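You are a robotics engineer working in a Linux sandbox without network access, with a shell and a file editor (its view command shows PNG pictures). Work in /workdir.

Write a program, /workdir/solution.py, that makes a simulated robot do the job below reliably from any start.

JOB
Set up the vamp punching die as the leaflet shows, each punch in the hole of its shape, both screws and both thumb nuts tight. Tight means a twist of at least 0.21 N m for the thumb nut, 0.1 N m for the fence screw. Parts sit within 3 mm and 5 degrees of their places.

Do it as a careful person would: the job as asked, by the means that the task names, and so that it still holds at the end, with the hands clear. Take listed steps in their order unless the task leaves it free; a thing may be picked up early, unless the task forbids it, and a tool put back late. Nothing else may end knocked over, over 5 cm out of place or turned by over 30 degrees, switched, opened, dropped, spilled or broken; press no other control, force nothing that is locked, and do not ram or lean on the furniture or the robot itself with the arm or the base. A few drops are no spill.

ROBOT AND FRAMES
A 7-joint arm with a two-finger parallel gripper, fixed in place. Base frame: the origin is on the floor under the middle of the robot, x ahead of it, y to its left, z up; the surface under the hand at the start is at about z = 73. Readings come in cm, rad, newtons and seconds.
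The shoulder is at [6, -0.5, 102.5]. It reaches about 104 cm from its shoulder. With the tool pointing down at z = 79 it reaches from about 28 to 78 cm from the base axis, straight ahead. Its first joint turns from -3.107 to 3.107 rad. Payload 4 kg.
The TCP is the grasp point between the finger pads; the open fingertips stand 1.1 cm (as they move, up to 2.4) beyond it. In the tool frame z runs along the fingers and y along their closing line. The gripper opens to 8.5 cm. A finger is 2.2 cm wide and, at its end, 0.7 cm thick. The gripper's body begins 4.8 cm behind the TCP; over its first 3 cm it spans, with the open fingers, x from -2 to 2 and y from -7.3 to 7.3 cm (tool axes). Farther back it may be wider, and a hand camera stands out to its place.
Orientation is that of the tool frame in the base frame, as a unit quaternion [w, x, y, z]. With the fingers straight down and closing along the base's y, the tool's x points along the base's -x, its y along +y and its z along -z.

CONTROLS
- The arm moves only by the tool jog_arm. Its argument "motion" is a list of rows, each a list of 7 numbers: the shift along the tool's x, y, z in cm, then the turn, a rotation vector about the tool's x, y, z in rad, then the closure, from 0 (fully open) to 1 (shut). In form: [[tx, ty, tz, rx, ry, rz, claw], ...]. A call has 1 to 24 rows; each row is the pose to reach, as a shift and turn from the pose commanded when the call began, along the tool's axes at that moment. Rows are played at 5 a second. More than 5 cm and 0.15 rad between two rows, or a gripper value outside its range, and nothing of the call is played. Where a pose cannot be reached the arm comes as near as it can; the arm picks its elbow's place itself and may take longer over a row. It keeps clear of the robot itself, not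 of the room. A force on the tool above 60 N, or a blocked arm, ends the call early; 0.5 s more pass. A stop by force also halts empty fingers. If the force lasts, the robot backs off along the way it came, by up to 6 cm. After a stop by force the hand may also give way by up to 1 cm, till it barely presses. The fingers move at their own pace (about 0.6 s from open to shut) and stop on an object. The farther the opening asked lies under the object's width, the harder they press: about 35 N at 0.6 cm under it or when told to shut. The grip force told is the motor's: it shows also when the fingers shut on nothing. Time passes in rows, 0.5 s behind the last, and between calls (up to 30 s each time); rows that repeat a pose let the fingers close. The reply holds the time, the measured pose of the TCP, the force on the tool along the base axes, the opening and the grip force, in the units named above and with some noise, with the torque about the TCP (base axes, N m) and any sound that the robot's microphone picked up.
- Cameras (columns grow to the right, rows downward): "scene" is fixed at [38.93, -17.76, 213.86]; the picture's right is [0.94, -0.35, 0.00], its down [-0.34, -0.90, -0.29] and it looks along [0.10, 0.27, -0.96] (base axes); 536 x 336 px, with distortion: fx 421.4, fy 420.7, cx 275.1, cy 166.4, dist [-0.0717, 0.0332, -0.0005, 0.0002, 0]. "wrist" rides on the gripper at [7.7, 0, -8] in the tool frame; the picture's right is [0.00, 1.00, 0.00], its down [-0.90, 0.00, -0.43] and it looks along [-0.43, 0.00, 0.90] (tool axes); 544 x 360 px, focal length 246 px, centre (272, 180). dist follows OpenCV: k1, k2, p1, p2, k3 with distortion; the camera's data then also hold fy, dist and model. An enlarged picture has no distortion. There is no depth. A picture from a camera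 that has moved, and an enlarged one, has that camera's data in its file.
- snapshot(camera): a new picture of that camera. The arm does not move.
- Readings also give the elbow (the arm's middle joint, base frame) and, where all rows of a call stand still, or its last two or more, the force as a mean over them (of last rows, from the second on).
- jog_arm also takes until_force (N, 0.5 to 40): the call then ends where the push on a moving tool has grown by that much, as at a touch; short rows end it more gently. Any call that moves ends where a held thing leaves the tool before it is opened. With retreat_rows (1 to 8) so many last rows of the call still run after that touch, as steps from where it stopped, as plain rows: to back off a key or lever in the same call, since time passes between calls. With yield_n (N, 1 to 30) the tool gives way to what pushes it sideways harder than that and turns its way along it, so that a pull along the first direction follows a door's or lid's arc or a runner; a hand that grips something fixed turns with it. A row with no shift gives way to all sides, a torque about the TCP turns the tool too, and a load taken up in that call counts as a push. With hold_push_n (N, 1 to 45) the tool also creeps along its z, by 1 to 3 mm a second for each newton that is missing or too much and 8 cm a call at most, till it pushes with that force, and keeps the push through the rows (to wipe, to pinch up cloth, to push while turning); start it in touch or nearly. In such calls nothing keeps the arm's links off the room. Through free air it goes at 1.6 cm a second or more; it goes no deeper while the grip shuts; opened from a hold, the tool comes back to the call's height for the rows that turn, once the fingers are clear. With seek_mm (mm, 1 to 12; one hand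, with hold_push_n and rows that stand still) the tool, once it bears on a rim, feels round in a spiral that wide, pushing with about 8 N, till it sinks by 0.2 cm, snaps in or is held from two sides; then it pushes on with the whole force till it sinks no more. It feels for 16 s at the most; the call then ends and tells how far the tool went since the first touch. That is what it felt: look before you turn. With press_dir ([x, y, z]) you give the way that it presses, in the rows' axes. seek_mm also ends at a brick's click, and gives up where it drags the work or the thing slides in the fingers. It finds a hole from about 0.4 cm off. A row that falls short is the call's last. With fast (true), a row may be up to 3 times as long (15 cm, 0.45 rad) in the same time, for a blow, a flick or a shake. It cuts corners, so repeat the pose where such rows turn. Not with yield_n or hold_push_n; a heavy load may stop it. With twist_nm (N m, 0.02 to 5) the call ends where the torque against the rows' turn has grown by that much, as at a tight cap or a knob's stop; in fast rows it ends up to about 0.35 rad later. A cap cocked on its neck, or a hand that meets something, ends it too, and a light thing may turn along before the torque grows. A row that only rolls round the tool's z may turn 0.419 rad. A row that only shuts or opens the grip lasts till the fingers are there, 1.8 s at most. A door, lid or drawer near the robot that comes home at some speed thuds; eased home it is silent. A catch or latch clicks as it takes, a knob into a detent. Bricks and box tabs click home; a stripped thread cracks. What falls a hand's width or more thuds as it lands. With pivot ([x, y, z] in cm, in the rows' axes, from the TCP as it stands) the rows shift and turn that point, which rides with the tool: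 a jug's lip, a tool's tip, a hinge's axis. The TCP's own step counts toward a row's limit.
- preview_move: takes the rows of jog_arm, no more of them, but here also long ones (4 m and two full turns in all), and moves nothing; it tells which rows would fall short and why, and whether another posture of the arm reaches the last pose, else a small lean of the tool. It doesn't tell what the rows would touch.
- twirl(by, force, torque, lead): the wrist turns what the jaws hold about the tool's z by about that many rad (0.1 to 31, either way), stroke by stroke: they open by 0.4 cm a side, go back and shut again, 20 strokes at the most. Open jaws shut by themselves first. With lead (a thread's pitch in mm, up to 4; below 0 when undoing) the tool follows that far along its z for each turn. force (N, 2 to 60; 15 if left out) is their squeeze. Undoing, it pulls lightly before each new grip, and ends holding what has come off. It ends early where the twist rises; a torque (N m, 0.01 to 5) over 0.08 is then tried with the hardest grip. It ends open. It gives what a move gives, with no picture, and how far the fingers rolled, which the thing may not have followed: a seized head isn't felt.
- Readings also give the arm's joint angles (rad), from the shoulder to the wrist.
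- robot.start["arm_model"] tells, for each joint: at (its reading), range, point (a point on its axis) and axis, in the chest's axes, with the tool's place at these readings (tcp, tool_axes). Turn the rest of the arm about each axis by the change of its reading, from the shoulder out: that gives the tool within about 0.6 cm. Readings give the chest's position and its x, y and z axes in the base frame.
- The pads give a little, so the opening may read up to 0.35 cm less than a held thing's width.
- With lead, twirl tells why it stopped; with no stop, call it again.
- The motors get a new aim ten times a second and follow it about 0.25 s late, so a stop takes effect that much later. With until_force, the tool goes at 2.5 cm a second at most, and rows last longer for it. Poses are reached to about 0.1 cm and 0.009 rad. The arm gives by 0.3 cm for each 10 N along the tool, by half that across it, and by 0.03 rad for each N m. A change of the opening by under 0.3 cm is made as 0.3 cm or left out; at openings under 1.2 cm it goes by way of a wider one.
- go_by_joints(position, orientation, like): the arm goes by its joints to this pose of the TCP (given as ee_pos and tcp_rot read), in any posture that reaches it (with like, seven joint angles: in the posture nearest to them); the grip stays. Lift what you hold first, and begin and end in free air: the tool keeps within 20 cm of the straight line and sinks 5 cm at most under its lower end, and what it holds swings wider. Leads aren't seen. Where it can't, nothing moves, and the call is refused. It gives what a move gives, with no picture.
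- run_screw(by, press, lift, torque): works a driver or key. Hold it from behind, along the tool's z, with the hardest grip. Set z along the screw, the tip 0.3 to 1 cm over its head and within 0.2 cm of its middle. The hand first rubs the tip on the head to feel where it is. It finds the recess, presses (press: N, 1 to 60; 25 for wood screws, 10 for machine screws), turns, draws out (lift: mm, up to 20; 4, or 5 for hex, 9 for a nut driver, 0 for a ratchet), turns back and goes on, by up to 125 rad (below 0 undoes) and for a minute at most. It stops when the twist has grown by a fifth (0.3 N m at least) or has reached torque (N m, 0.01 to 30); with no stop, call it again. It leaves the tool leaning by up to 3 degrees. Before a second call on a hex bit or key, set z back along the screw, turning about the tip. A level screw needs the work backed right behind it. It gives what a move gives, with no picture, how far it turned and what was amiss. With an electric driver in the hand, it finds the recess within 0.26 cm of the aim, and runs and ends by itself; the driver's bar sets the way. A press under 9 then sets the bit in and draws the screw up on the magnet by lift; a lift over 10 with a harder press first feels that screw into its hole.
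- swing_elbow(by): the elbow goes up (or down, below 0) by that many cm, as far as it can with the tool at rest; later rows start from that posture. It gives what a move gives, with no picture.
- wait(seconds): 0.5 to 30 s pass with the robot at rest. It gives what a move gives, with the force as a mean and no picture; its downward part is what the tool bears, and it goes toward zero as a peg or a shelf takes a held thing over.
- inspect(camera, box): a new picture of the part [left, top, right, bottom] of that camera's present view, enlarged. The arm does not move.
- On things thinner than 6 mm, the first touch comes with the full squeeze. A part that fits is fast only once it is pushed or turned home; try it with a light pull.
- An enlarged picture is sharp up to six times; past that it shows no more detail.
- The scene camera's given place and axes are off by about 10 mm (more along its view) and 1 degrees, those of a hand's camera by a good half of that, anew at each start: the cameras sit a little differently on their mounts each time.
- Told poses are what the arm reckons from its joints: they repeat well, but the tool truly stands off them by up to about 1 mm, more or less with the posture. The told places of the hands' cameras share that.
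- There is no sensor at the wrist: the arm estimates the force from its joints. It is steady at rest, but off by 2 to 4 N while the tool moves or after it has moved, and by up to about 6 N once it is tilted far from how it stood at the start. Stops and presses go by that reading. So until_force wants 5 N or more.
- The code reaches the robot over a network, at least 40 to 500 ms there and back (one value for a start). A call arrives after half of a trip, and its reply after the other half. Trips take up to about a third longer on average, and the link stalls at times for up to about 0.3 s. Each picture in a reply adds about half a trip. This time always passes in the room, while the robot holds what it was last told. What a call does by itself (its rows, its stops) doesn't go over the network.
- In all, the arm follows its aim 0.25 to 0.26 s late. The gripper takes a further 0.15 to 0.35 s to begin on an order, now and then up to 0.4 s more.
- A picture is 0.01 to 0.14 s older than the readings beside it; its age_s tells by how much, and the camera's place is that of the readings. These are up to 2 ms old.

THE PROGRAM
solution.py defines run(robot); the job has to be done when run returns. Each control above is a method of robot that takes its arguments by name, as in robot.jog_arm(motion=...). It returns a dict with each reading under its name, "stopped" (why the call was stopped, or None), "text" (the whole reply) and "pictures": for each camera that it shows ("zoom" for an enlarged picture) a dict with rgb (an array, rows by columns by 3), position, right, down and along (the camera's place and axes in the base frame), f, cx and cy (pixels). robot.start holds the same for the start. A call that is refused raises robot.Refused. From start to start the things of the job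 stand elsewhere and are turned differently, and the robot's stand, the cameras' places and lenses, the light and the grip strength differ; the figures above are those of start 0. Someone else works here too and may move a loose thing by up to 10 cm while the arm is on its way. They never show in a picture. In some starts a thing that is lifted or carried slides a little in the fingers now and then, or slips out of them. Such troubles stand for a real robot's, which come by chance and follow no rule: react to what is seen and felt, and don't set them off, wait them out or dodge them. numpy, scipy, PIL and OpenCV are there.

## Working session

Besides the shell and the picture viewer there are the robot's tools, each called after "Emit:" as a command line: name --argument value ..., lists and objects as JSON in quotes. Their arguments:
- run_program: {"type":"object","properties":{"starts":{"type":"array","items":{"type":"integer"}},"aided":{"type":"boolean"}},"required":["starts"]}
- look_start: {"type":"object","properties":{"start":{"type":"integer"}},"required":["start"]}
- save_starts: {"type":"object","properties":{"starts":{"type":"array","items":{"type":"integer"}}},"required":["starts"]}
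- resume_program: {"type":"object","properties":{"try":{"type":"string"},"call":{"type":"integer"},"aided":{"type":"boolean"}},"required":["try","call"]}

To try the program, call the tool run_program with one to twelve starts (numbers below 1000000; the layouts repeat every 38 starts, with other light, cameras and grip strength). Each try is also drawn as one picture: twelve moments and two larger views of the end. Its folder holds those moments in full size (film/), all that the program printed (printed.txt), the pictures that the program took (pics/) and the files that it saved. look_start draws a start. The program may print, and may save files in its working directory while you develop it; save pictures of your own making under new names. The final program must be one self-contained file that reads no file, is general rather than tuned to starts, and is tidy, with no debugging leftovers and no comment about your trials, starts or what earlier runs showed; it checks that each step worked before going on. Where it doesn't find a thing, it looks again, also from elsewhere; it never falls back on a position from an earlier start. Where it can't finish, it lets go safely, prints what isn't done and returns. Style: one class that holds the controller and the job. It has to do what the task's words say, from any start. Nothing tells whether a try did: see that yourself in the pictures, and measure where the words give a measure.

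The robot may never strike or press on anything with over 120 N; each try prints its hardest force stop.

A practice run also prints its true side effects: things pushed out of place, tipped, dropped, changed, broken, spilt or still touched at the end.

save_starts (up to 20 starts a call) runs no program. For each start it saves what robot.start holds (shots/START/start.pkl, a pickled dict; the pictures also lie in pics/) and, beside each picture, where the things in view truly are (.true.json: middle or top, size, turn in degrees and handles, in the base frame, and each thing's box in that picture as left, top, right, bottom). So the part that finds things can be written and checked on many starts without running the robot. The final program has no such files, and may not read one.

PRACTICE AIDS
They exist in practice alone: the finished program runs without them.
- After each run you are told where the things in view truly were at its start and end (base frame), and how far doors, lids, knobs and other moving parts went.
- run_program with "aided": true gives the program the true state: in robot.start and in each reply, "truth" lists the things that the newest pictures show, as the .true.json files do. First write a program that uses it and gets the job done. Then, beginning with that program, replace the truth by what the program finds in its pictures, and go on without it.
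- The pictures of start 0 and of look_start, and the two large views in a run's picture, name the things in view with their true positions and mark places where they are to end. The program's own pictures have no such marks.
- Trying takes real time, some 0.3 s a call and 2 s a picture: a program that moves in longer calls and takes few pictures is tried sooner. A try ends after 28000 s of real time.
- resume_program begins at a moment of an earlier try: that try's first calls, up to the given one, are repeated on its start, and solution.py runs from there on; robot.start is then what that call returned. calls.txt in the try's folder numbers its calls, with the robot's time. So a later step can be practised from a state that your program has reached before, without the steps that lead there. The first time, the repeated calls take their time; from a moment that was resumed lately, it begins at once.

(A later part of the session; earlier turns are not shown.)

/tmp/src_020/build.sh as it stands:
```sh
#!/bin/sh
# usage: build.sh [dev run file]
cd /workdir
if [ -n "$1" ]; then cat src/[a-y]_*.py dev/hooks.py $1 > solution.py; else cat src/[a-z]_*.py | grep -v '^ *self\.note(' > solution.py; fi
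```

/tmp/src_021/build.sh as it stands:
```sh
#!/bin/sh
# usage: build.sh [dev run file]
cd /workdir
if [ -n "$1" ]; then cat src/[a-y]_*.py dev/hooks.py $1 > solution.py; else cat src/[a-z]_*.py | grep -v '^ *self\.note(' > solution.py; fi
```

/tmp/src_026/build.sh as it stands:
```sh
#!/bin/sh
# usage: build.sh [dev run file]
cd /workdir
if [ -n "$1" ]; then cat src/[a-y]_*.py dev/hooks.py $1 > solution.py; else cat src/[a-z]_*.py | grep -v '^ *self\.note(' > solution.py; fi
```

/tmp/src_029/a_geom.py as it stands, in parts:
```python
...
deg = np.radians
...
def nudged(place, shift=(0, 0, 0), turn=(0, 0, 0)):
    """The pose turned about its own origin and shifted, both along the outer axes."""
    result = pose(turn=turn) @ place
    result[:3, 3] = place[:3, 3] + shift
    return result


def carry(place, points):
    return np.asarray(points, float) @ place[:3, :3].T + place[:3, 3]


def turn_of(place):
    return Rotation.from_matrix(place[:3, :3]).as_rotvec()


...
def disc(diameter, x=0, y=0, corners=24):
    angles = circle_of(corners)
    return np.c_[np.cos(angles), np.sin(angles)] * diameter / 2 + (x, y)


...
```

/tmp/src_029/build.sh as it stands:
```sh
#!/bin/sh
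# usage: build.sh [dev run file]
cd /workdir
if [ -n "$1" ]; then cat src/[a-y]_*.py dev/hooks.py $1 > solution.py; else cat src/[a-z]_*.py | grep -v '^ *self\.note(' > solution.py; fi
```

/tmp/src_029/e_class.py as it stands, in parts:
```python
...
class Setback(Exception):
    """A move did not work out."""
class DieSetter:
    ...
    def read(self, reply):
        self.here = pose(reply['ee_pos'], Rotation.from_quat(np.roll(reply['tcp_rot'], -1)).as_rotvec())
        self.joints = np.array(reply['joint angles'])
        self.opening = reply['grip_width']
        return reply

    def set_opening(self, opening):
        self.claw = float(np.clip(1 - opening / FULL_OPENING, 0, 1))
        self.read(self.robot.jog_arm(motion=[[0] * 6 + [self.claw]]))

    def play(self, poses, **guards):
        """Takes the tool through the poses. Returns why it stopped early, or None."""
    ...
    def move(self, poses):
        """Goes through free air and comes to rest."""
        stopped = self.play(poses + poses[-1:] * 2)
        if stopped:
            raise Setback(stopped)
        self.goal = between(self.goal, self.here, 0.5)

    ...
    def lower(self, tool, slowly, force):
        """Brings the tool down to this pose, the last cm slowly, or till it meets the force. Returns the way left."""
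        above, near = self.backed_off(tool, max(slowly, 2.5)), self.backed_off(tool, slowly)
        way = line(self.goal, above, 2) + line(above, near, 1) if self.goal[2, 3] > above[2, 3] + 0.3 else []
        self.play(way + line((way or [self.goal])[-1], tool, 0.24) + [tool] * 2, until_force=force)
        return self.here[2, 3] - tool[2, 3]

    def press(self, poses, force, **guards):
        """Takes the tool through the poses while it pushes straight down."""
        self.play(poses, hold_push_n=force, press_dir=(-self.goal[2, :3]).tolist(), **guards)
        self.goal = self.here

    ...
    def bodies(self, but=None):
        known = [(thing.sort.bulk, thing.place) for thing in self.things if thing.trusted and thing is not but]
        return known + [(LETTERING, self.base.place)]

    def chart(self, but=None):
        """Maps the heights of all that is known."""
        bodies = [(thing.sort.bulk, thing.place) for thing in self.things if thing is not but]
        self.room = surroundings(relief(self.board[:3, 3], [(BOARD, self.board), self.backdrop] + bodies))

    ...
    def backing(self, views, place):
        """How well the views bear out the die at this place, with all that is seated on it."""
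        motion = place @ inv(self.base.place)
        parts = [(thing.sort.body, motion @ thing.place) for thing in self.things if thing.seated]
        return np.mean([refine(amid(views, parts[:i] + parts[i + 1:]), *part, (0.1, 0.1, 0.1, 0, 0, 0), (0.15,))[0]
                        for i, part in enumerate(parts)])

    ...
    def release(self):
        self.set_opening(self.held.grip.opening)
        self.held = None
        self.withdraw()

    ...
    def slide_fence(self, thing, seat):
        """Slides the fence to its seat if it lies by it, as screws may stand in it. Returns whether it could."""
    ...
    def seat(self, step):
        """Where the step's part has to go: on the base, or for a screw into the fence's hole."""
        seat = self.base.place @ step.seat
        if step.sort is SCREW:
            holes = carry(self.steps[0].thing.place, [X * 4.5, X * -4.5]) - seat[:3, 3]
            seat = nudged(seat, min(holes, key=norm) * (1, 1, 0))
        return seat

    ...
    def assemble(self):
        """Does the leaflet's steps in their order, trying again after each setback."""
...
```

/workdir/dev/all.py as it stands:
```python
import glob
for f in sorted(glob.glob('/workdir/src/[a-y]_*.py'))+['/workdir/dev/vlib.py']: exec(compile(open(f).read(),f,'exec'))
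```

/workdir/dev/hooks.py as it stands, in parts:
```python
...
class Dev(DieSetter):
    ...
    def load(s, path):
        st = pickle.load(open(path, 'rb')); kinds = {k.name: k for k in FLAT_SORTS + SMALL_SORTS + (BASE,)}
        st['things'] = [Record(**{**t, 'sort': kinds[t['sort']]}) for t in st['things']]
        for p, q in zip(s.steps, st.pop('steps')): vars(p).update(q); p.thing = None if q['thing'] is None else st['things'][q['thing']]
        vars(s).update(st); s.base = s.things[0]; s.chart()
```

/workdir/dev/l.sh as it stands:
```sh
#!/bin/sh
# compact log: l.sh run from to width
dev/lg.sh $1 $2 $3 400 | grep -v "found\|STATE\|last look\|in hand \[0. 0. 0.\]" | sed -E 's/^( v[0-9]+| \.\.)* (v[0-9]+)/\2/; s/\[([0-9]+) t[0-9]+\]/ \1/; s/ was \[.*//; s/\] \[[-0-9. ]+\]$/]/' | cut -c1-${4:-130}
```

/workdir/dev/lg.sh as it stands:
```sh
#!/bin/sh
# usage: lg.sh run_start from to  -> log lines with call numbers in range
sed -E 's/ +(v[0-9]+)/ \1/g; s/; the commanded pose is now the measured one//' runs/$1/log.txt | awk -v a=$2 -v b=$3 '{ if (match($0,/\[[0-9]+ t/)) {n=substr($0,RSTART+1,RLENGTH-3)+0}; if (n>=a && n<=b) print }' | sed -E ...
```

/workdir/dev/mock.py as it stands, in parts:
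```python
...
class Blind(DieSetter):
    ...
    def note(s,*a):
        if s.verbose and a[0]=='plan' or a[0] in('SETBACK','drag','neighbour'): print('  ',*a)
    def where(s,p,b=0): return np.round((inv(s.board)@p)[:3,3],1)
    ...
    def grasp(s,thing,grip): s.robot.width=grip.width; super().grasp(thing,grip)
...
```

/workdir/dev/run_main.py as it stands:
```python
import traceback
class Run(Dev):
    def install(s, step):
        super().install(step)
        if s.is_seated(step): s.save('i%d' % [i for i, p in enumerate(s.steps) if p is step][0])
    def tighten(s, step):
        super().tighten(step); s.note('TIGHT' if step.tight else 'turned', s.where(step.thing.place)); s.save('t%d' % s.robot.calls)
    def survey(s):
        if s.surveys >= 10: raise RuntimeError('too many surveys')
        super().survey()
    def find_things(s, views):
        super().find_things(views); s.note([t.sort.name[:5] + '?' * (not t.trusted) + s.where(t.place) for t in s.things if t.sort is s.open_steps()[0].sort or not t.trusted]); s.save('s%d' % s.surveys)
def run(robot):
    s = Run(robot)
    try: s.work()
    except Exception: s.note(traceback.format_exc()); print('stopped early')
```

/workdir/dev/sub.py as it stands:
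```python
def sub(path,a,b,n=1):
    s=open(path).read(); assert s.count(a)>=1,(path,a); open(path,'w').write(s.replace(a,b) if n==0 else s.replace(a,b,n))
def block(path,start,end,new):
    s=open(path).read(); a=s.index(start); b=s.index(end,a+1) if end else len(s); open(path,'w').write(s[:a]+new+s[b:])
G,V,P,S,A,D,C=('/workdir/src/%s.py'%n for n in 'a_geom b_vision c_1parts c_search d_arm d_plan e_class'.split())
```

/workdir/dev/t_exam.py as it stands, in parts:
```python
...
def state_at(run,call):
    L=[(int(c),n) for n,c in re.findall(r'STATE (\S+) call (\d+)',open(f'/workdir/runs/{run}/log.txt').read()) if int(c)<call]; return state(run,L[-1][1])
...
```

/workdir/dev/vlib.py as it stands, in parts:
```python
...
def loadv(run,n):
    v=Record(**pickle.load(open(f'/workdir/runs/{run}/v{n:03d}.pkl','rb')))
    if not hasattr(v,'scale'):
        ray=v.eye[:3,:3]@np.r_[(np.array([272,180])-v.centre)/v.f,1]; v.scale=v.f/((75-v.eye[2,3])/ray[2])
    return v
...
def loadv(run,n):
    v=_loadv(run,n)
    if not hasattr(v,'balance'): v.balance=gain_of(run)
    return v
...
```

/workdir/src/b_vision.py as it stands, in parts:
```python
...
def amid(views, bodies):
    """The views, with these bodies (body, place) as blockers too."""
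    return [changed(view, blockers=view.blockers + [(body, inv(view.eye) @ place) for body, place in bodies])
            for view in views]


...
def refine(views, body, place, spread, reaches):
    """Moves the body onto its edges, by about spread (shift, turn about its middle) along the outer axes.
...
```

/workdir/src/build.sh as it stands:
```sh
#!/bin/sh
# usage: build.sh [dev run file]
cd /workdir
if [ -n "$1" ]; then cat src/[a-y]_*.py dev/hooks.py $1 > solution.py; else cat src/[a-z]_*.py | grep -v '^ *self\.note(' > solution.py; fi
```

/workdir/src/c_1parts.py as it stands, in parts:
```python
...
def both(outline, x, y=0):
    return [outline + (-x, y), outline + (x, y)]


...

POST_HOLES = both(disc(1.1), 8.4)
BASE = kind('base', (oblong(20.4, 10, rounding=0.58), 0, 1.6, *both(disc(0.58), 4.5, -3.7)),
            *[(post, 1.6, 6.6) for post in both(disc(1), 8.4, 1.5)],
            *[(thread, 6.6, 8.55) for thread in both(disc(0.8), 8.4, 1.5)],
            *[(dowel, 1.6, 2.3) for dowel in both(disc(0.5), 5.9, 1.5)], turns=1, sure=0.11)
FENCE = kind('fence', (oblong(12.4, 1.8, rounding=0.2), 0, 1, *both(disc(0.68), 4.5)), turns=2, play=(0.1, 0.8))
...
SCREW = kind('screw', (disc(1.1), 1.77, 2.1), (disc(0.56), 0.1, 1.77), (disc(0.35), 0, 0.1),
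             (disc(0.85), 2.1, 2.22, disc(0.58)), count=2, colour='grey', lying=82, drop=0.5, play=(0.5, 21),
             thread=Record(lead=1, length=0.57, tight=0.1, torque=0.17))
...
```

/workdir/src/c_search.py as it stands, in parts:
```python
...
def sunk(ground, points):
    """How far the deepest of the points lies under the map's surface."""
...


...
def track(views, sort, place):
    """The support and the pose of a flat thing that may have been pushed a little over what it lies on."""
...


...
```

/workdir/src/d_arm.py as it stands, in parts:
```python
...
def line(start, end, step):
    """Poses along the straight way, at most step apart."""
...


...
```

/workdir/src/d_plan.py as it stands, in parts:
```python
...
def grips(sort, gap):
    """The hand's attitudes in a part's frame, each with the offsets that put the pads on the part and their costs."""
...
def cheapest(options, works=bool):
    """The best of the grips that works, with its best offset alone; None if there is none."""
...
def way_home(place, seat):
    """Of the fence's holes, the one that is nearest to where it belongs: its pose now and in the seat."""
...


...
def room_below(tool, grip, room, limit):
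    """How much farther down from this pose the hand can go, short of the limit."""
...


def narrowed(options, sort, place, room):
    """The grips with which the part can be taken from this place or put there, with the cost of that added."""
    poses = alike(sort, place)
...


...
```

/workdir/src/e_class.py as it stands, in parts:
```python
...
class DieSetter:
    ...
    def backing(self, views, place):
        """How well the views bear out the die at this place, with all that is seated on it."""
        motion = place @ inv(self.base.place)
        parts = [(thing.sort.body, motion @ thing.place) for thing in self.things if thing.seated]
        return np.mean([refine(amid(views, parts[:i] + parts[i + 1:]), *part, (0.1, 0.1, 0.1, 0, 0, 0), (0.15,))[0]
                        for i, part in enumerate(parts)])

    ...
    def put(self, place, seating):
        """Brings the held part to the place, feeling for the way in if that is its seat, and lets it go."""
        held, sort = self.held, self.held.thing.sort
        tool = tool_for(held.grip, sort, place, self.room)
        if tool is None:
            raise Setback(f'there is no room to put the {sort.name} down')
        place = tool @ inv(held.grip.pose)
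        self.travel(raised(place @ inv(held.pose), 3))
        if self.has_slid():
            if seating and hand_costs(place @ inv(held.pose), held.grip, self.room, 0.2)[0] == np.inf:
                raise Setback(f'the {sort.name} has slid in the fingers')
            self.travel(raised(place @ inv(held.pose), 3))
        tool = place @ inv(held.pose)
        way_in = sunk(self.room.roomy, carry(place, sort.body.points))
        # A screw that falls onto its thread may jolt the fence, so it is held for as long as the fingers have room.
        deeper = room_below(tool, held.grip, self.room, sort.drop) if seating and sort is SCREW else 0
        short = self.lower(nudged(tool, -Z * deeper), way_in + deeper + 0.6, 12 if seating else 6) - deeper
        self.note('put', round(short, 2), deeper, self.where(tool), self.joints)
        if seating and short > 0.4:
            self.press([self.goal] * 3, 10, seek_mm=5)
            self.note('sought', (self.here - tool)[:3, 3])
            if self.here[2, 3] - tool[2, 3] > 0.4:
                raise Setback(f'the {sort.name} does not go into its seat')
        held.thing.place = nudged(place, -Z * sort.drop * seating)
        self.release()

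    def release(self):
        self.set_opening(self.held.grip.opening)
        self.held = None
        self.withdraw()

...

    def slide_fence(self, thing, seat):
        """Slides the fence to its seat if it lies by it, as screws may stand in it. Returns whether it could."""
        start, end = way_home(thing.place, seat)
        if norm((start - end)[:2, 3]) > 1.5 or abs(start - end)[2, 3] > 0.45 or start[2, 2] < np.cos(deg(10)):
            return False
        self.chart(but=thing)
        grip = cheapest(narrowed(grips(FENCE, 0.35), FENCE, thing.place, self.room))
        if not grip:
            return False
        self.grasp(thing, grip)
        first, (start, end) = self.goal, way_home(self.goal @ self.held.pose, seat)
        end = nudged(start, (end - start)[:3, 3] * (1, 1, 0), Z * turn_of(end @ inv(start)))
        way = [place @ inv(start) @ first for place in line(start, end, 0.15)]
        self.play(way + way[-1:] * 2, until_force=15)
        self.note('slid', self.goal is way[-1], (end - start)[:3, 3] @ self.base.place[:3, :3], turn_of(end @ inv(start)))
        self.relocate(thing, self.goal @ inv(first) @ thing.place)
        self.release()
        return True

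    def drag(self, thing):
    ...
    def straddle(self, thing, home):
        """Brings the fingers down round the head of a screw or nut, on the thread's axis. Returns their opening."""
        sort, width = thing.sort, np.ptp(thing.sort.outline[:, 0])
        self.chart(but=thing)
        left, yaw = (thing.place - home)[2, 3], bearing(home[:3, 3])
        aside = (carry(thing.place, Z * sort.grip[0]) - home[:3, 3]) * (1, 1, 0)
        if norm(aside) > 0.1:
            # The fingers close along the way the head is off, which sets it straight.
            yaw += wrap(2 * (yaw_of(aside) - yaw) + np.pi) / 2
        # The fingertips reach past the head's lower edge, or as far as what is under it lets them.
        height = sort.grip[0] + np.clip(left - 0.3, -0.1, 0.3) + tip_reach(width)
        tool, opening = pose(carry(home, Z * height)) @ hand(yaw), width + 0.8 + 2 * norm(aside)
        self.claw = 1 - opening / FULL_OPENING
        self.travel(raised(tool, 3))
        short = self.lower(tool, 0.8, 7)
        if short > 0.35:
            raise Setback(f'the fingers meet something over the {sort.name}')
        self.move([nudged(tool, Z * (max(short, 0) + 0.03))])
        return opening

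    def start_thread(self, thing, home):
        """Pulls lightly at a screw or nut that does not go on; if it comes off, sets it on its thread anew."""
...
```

View /workdir/m0.png

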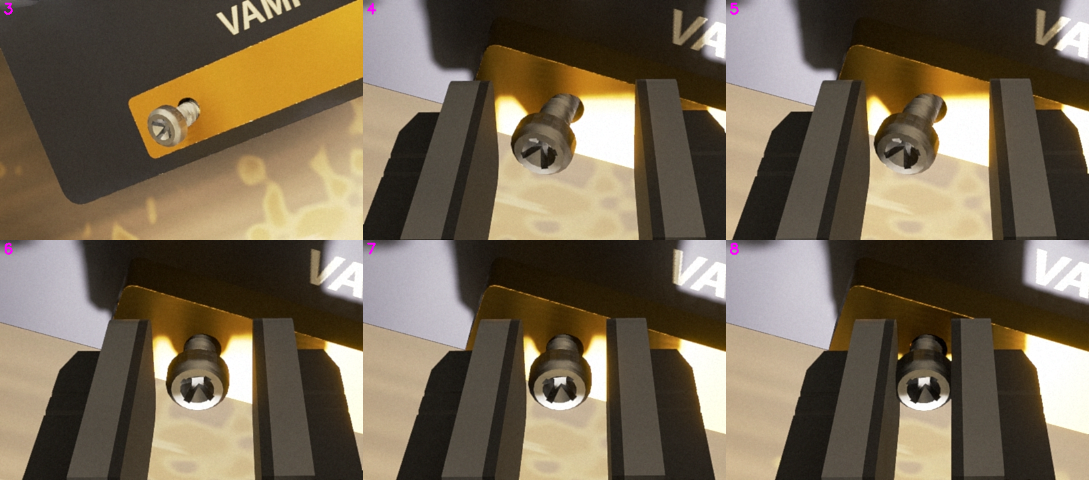

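```bash
cd /workdir && cat > /tmp/e2.py <<'E'
exec(open('/workdir/dev/sub.py').read())
sub(C,'''        return np.mean([refine(amid(views, parts[:i] + parts[i + 1:]), *part, (0.1, 0.1, 0.1, 0, 0, 0), (0.15,))[0]
                        for i, part in enumerate(parts)])''','''        return np.average([refine(amid(views, parts[:i] + parts[i + 1:]), *part, (0.1, 0.1, 0.1, 0, 0, 0), (0.15,))[0]
                           for i, part in enumerate(parts)], weights=[body.radius for body, _ in parts])''')
block(C,'''        way_in = sunk(self.room.roomy, carry(place, sort.body.points))''','''    def release(self):''','''        short = self.lower(tool, sunk(self.room.roomy, carry(place, sort.body.points)) + 0.6, 12 if seating else 6)
        self.note('put', round(short, 2), self.where(tool), self.joints)
        if seating and short > 0.4:
            self.press([self.goal] * 3, 10, seek_mm=5)
            self.note('sought', (self.here - tool)[:3, 3])
            if self.here[2, 3] - tool[2, 3] > 0.4:
                raise Setback(f'the {sort.name} does not go into its seat')
        held.thing.place = nudged(place, -Z * sort.drop * seating)
        if seating and sort is SCREW:
            self.lead_to_thread(held.thing, sort.drop + (self.goal - tool)[2, 3])
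        self.release()

    def lead_to_thread(self, screw, height):
        """Draws the held screw, and with it the fence, over its thread, then lowers it as far as the fingers can go."""
        aside = min(carry(self.base.place, THREADS) - screw.place[:3, 3], key=norm) * (1, 1, 0)
        tool = nudged(self.goal, aside)
        self.play([tool] * 2, until_force=7)
        deeper = room_below(tool, self.held.grip, self.room, height)
        self.lower(nudged(tool, -Z * deeper), deeper, 7)
        self.note('led', aside @ self.base.place[:3, :3], round(deeper, 2), round((tool - self.here)[2, 3], 2))

''')
block(C,'''    def slide_fence(self, thing, seat):''','''        self.note('slid',''','''    def slide_fence(self, thing, seat):
        """Slides the fence to its seat if it lies by it, as screws may stand in it. Returns whether it could.

        It turns about the hole that is nearest to home. If it hangs over the base's edge it is raised level first.
        """
        start, end = way_home(thing.place, seat)
        if norm((start - end)[:2, 3]) > 1.5 or abs(start - end)[2, 3] > 0.55 or start[2, 2] < np.cos(deg(15)):
            return False
        self.chart(but=thing)
        grip = cheapest(narrowed(narrowed(grips(FENCE, 0.35), FENCE, thing.place, self.room), FENCE, seat, self.room))
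        if not grip:
            return False
        self.grasp(thing, grip)
        first, (start, end) = self.goal, way_home(self.goal @ self.held.pose, seat)
        level = nudged(start, turn=np.cross(start[:3, 2], Z) * (thing.place[2, 3] < seat[2, 3] - 0.1))
        end = nudged(level, (end - level)[:3, 3] * (1, 1, 0), Z * turn_of(end @ inv(level)))
        way = [place @ inv(start) @ first for place in line(start, level, 0.15) + line(level, end, 0.15)]
        self.play(way + way[-1:] * 2, until_force=10)
''')
sub(C,'''        self.move([nudged(tool, Z * (max(short, 0) + 0.03))])
        return opening''','''        self.move([nudged(tool, Z * (max(short, 0) + 0.03))])
        for narrower in np.arange(opening - 0.35, width + 0.25, -0.35) if norm(aside) > 0.1 else ():
            self.set_opening(narrower)
        return opening''')
sub(C,'''            # The fingers close along the way the head is off, which sets it straight.''','''            # The fingers close bit by bit along the way the head is off, which sets it straight.''')
sub(P,'''POST_HOLES = both(disc(1.1), 8.4)
''','''POST_HOLES = both(disc(1.1), 8.4)
THREADS = (-4.5, -3.7, 1.6), (4.5, -3.7, 1.6)
''')
E
python3 /tmp/e2.py; grep -n "def nudged" -A6 src/a_geom.py; grep -n "radius" src/a_geom.py; sed -n 1,60p dev/t_exam.py | cut -c1-220
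```

```text
36:def nudged(place, shift=(0, 0, 0), turn=(0, 0, 0)):
37-    """The pose turned about its own origin and shifted, both along the outer axes."""
38-    result = pose(turn=turn) @ place
39-    result[:3, 3] = place[:3, 3] + shift
40-    return result
41-
42-
128:                  middle=(low + high) / 2, radius=norm(high - low) / 2, top=high[2])
exec(open('/workdir/dev/exlib.py').read())
from collections import defaultdict
def state_at(run,call):
    L=[(int(c),n) for n,c in re.findall(r'STATE (\S+) call (\d+)',open(f'/workdir/runs/{run}/log.txt').read()) if int(c)<call]; return state(run,L[-1][1])
def setting(e):
    s=state_at(e.run,e.call); k=KINDS()[e.name]; T=place_of(s,e); s.relocate(s.base,place_of(s,e,[0]*5))
    same=[t for t in s.things if t.sort is k]; near=[t for t in same if not t.seated or norm((t.place-T)[:2,3])<1]; s.things=[t for t in s.things if not any(t is q for q in near)]
    return s,k,T,amid([loadv(e.run,n) for n in e.ns],s.bodies())
if __name__=='__main__':
  for run in sys.argv[1:]:
    R=defaultdict(list); odd=[]
    for e in exams(run)[:90]:
        if not KINDS()[e.name].colour: continue
        s,k,T,W=setting(e); sup,P_=locate(W,k,T,s.footing()); d=norm((P_-T)[:3,3])
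        if e.support>0.405 or sup>0.38: R[e.name].append((sup,e.support))
        if (e.support>0.405 or sup>0.38) and d>0.2: odd.append('%s@%d %.2f->%.2f %s'%(e.name,e.call,e.support,sup,wh(s,P_))+str(e.at))
    print(run,*['%s %.0f(%.0f)'%(n[:3],*100*np.min(v,0)) for n,v in R.items()],*odd,flush=True)
```

```bash
cd /workdir && export OPENBLAS_NUM_THREADS=1 && cat > dev/t_back.py <<'E'
__name__='x'
exec(open('/workdir/dev/t_exam.py').read())
for run in sys.argv[1:]:
    txt=open(f'/workdir/runs/{run}/log.txt').read(); out=[]
    for vs,call,sup in re.findall(r'((?: +v\d+){4})\[(\d+) [^\]]*\] die (\S+)',txt)[::2]:
        ns=[int(x) for x in re.findall(r'\d+',vs)][::2]
        try: s=state_at(run,int(call))
        except Exception: continue
        V=[loadv(run,n) for n in ns]; place=track(amid(V,s.bodies(s.base)),BASE,s.base.place)[1]
        out.append('%.0f(%.0f)'%(100*s.backing(V,place),100*float(sup)))
    print(run,*out,flush=True)
E
(python3 dev/t_back.py 029_start38 029_start45 029_start15 029_start41 > /tmp/o1 2>&1 &) ; python3 dev/t_back.py 029_start54 029_start50 029_start57 029_start47; sleep 5; cat /tmp/o1
cat > dev/run_y.py <<'E'
import traceback
def run(robot):
    s = Dev(robot); s.load('/workdir/runs/029_start54/state_s2.pkl'); s.goal = s.here
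    s.steps = s.steps[:3]
    for p in s.steps: p.tries = 0
    try: s.assemble()
    except Exception: s.note(traceback.format_exc())
E
src/build.sh dev/run_y.py
```

```text
029_start54 46(46) 7(40) 6(42) 34(29) 31(34) 8(23) 8(25) 47(38) 45(36) 46(37) 52(49) 47(51) 52(56) 48(54) 50(54) 50(56) 54(59) 31(35) 42(41) 43(43) 45(47) 46(48) 29(20) 31(32) 33(25) 32(25) 31(24) 33(24)
029_start50 43(43) 51(56) 56(66) 58(69) 56(67) 58(68) 58(65) 34(38) 44(44) 46(49) 47(52) 49(53) 31(22) 37(38) 35(26) 35(26) 36(26) 34(25)
029_start57 40(40) 49(54) 51(58) 51(58) 53(59) 51(57) 55(62) 31(36) 39(39) 41(42) 42(45) 42(45) 27(19) 27(20) 28(22) 29(22) 29(22) 29(23)
029_start47 39(39) 50(56) 54(63) 54(64) 55(65) 50(60) 57(64) 32(37) 38(39) 41(44) 41(47) 47(51) 48(53) 31(19) 35(25) 32(24) 35(26) 34(25)
029_start38 43(43) 54(61) 58(66) 57(66) 53(58) 57(62) 57(66) 53(62) 65(74) 34(38) 45(44) 55(63) 45(47) 46(49) 49(53) 33(21) 35(27) 34(26) 35(26) 35(26)
029_start45 44(44) 53(55) 57(65) 56(62) 57(65) 57(64) 57(66) 58(67) 57(65) 59(66) 33(38) 44(44) 44(46) 46(49) 44(47) 29(21) 31(22) 33(25) 32(25) 32(24) 32(25)
029_start15 38(37) 37(37) 44(47) 43(44) 48(52) 44(44) 44(47) 42(47) 47(50) 51(56) 27(31) 36(35)
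029_start41 43(43) 51(56) 57(64) 56(63) 57(66) 57(66) 61(65) 61(72) 45(43) 46(47) 46(49) 48(52) 50(55) 33(19) 35(24) 35(24) 36(25) 35(25)
```

Emit:
resume_program --try "029_start54" --call 254

```text
start 54: the program ran to its end; ended at 1268 s after 160 calls; force stops 0; side effects: none; picture: runs/033_start54/film.png
truly, at the start (base frame, cm): nylon pad middle [58.5, 2.5, 74.4], turned -90.0 degrees; brass fence middle [37.4, -14.5, 74.4], turned 156.0 degrees; guide plate middle [49.5, 5.5, 74.4], turned -90.0 degrees; strike plate middle [40.5, 5.5, 75.1], turned -90.0 degrees; round punch middle [66.3, -52.4, 74.8], turned 122.0 degrees; round punch middle [62.6, -29.6, 75.7], turned 157.0 degrees; diamond punch middle [32.0, -54.6, 75.7], turned -12.0 degrees; diamond punch middle [61.0, -44.1, 75.7], turned 111.0 degrees; slot punch middle [59.3, -28.9, 74.5], turned -10.0 degrees; slot punch middle [39.4, -58.7, 74.5], turned -139.0 degrees; large punch middle [30.9, -51.2, 75.7], turned 56.0 degrees; rubber spring middle [57.5, -34.1, 75.1], turned 159.0 degrees; bronze bush middle [42.6, -44.6, 74.6], turned -146.0 degrees; rubber spring middle [34.8, -32.2, 75.1], turned -86.0 degrees; bronze bush middle [60.5, -56.4, 74.6], turned -92.0 degrees; thumb nut middle [39.4, -32.8, 74.7], turned -25.0 degrees
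truly, at the end (base frame, cm): nylon pad middle [58.5, 2.5, 74.4], turned -90.0 degrees; brass fence middle [46.2, -20.2, 76.0], turned 93.0 degrees; guide plate middle [49.5, 5.5, 74.4], turned -90.0 degrees; strike plate middle [40.5, 5.5, 75.1], turned -90.0 degrees; round punch middle [66.3, -52.4, 74.8], turned 122.0 degrees; round punch middle [62.6, -29.6, 75.7], turned 157.0 degrees; diamond punch middle [32.0, -54.6, 75.7], turned -12.0 degrees; diamond punch middle [61.0, -44.1, 75.7], turned 111.0 degrees; slot punch middle [39.4, -58.7, 74.5], turned -139.0 degrees; large punch middle [30.9, -51.2, 75.7], turned 56.0 degrees; rubber spring middle [57.5, -34.1, 75.1], turned 159.0 degrees; bronze bush middle [42.6, -44.6, 74.6], turned -146.0 degrees; rubber spring middle [34.8, -32.2, 75.1], turned -86.0 degrees; bronze bush middle [60.5, -56.4, 74.6], turned -92.0 degrees; thumb nut middle [39.4, -32.8, 74.7], turned -25.0 degrees; fence screw middle [46.1, -15.6, 75.8], turned 169.0 degrees
```

```bash
cd /workdir && sh dev/l.sh 033_start54 0 200 | cut -c1-120 | grep -v " die \| fence 0.* True" | head -70
```

```text
v1 4 examine fence 0.64 [2.87 -7.74 1.12 t10 h69.1]
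 9 gripped 0.01 1.8 1.8 [ 0.056 -0.     0.024]
 10 slid True [ 0.039 -0.129  0.   ]
 18 examine fence 0.65 [0.03 -3.74 1.62 t2 h-0.1]
 18 SEATED fence [0.04 -3.71 1.60 t0 h-0.1]
v8 22 examine screw 0.6 [-1.56 -13.53 0.29 t81 h-166.3]
 22 plan screw [3.521] 2.22 0.35 [22.51 -15.41 0.29 t82 h6.6]
 28 gripped 0.01 2.23 2.22 [ 0.032 -0.     0.01 ]
 33 put 0.02 [22.36 -16.54 2.67 t180 h6.6]
v12 39 examine screw 0.56 [22.51 -15.40 0.26 t79 h-172.9]
 39 plan screw [1.813] 1.1 0.35 seat
 45 gripped -0.02 1.04 1.1 [-0.013 -0.    -0.009]
 51 put 0.02 [-3.30 -4.87 5.50 t150 h135.0]
 53 led [-0.036  0.003  0.   ] 0.1 0.09
 63 examine screw 0.75 [-4.48 -3.72 1.43 t1 h-45.2]
 63 SEATED screw [-4.52 -3.72 1.43 t0 h-45.2]
 69 examine screw 0.76 [4.38 -3.67 1.43 t3 h88.6]
 73 twirl None 14.486 left 0.57 lead 0.95
 83 examine screw 0.73 [-4.51 -3.74 1.44 t0 h-44.1]
 87 twirl None 16.232 left 0.58 lead 0.98
 98 examine screw 0.72 [4.48 -3.68 1.18 t1 h1.3]
 102 twirl None 8.884 left 0.32 lead 0.42
 113 examine screw 0.7 [-4.51 -3.72 1.19 t1 h0.2]
 117 twirl None 8.046 left 0.33 lead 0.26
 127 examine screw 0.71 [-4.50 -3.72 0.99 t0 h0.1]
 131 twirl the twist at the wrist rose to the torque asked for 11.188 left 0.13 lead 0.1
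 139 examine screw 0.71 [4.48 -3.70 1.04 t0 h0.2]
 143 twirl the twist at the wrist rose to the torque asked for 11.764 left 0.18 lead 0.15
 153 examine screw 0.74 [4.49 -3.72 0.84 t0 h0.0]
 159 examine screw 0.74 [-4.52 -3.72 0.81 t0 h-0.0]
```

```bash
cd /workdir && export OPENBLAS_NUM_THREADS=1
(timeout 560 python3 dev/mock.py 10,11,19,13 > /tmp/o1 2>&1 &) ; timeout 560 python3 dev/mock.py 15,16,9,4 2>&1 | cut -c1-250 | tail -12; sleep 15; cut -c1-250 /tmp/o1 | tail -12
```

```text
Traceback (most recent call last):
  File "/workdir/dev/mock.py", line 61, in <module>
    r=Mock(st); s=Blind(r); s.st=st; s.S=pickle.load(open(f'/workdir/runs/019_start{st}/survey.pkl','rb')); r.me=s; s.verbose='v' in sys.argv; t0=time.process_time()
                                                     ~~~~^^^^^^^^^^^^^^^^^^^^^^^^^^^^^^^^^^^^^^^^^^^^^^^^
FileNotFoundError: [Errno 2] No such file or directory: '/workdir/runs/019_start15/survey.pkl'
```

```bash
cd /workdir && export OPENBLAS_NUM_THREADS=1 && timeout 560 python3 dev/mock.py 16,9,4,2 2>&1 | cut -c1-250 | tail -12; sleep 5; cut -c1-250 /tmp/o1 | tail -12; python3 /tmp/a.py 2>&1 | sed -n 3p
```

```text
   twirl {'by': 20, 'force': 15, 'lead': 1.25, 'torque': 0.32} [ 8.4  1.5 10.2]
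The die is set up; both screws and both thumb nuts are tight.
4 calls 406 time 1019 cpu 95
   twirl {'by': 20, 'force': 15, 'lead': 1.0, 'torque': 0.17} [-4.5 -3.7  5.4]
   twirl {'by': 20, 'force': 15, 'lead': 1.0, 'torque': 0.17} [ 4.5 -3.7  5.4]
   twirl {'by': 20, 'force': 15, 'lead': 0.25100147948800594, 'torque': 0.17} [ 4.5 -3.7  5.2]
   twirl {'by': 20, 'force': 15, 'lead': 1.25, 'torque': 0.32} [-8.4  1.5 10.4]
   twirl {'by': 20, 'force': 15, 'lead': 1.25, 'torque': 0.32} [ 8.4  1.5 10.4]
   twirl {'by': 20, 'force': 15, 'lead': 1.25, 'torque': 0.32} [-8.4  1.5 10.2]
   twirl {'by': 20, 'force': 15, 'lead': 1.25, 'torque': 0.32} [ 8.4  1.5 10.2]
The die is set up; both screws and both thumb nuts are tight.
2 calls 362 time 910 cpu 85
   twirl {'by': 20, 'force': 15, 'lead': 1.25, 'torque': 0.32} [-8.4  1.5 10.2]
The die is set up; both screws and both thumb nuts are tight.
19 calls 399 time 1007 cpu 91
   twirl {'by': 20, 'force': 15, 'lead': 1.0, 'torque': 0.17} [-4.5 -3.7  5.4]
   twirl {'by': 20, 'force': 15, 'lead': 1.0, 'torque': 0.17} [ 4.5 -3.7  5.4]
   twirl {'by': 20, 'force': 15, 'lead': 0.2510041201263865, 'torque': 0.17} [ 4.5 -3.7  5.2]
   twirl {'by': 20, 'force': 15, 'lead': 1.25, 'torque': 0.32} [-8.4  1.5 10.4]
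   twirl {'by': 20, 'force': 15, 'lead': 1.25, 'torque': 0.32} [ 8.4  1.5 10.4]
   twirl {'by': 20, 'force': 15, 'lead': 1.25, 'torque': 0.32} [-8.4  1.5 10.2]
   twirl {'by': 20, 'force': 15, 'lead': 1.25, 'torque': 0.32} [ 8.4  1.5 10.2]
The die is set up; both screws and both thumb nuts are tight.
13 calls 416 time 1047 cpu 93
[-3.10 0.20 3.70 t0 h-0.0] [-0. -0.  1.]
```

```bash
cd /workdir && grep -c "is set up" /tmp/o1; rm -rf /tmp/src_034; cp -r src /tmp/src_034; src/build.sh dev/run_main.py; df -h /workdir | tail -1
```

```text
4
/dev/vda        252G   16G   66G  20% /
```

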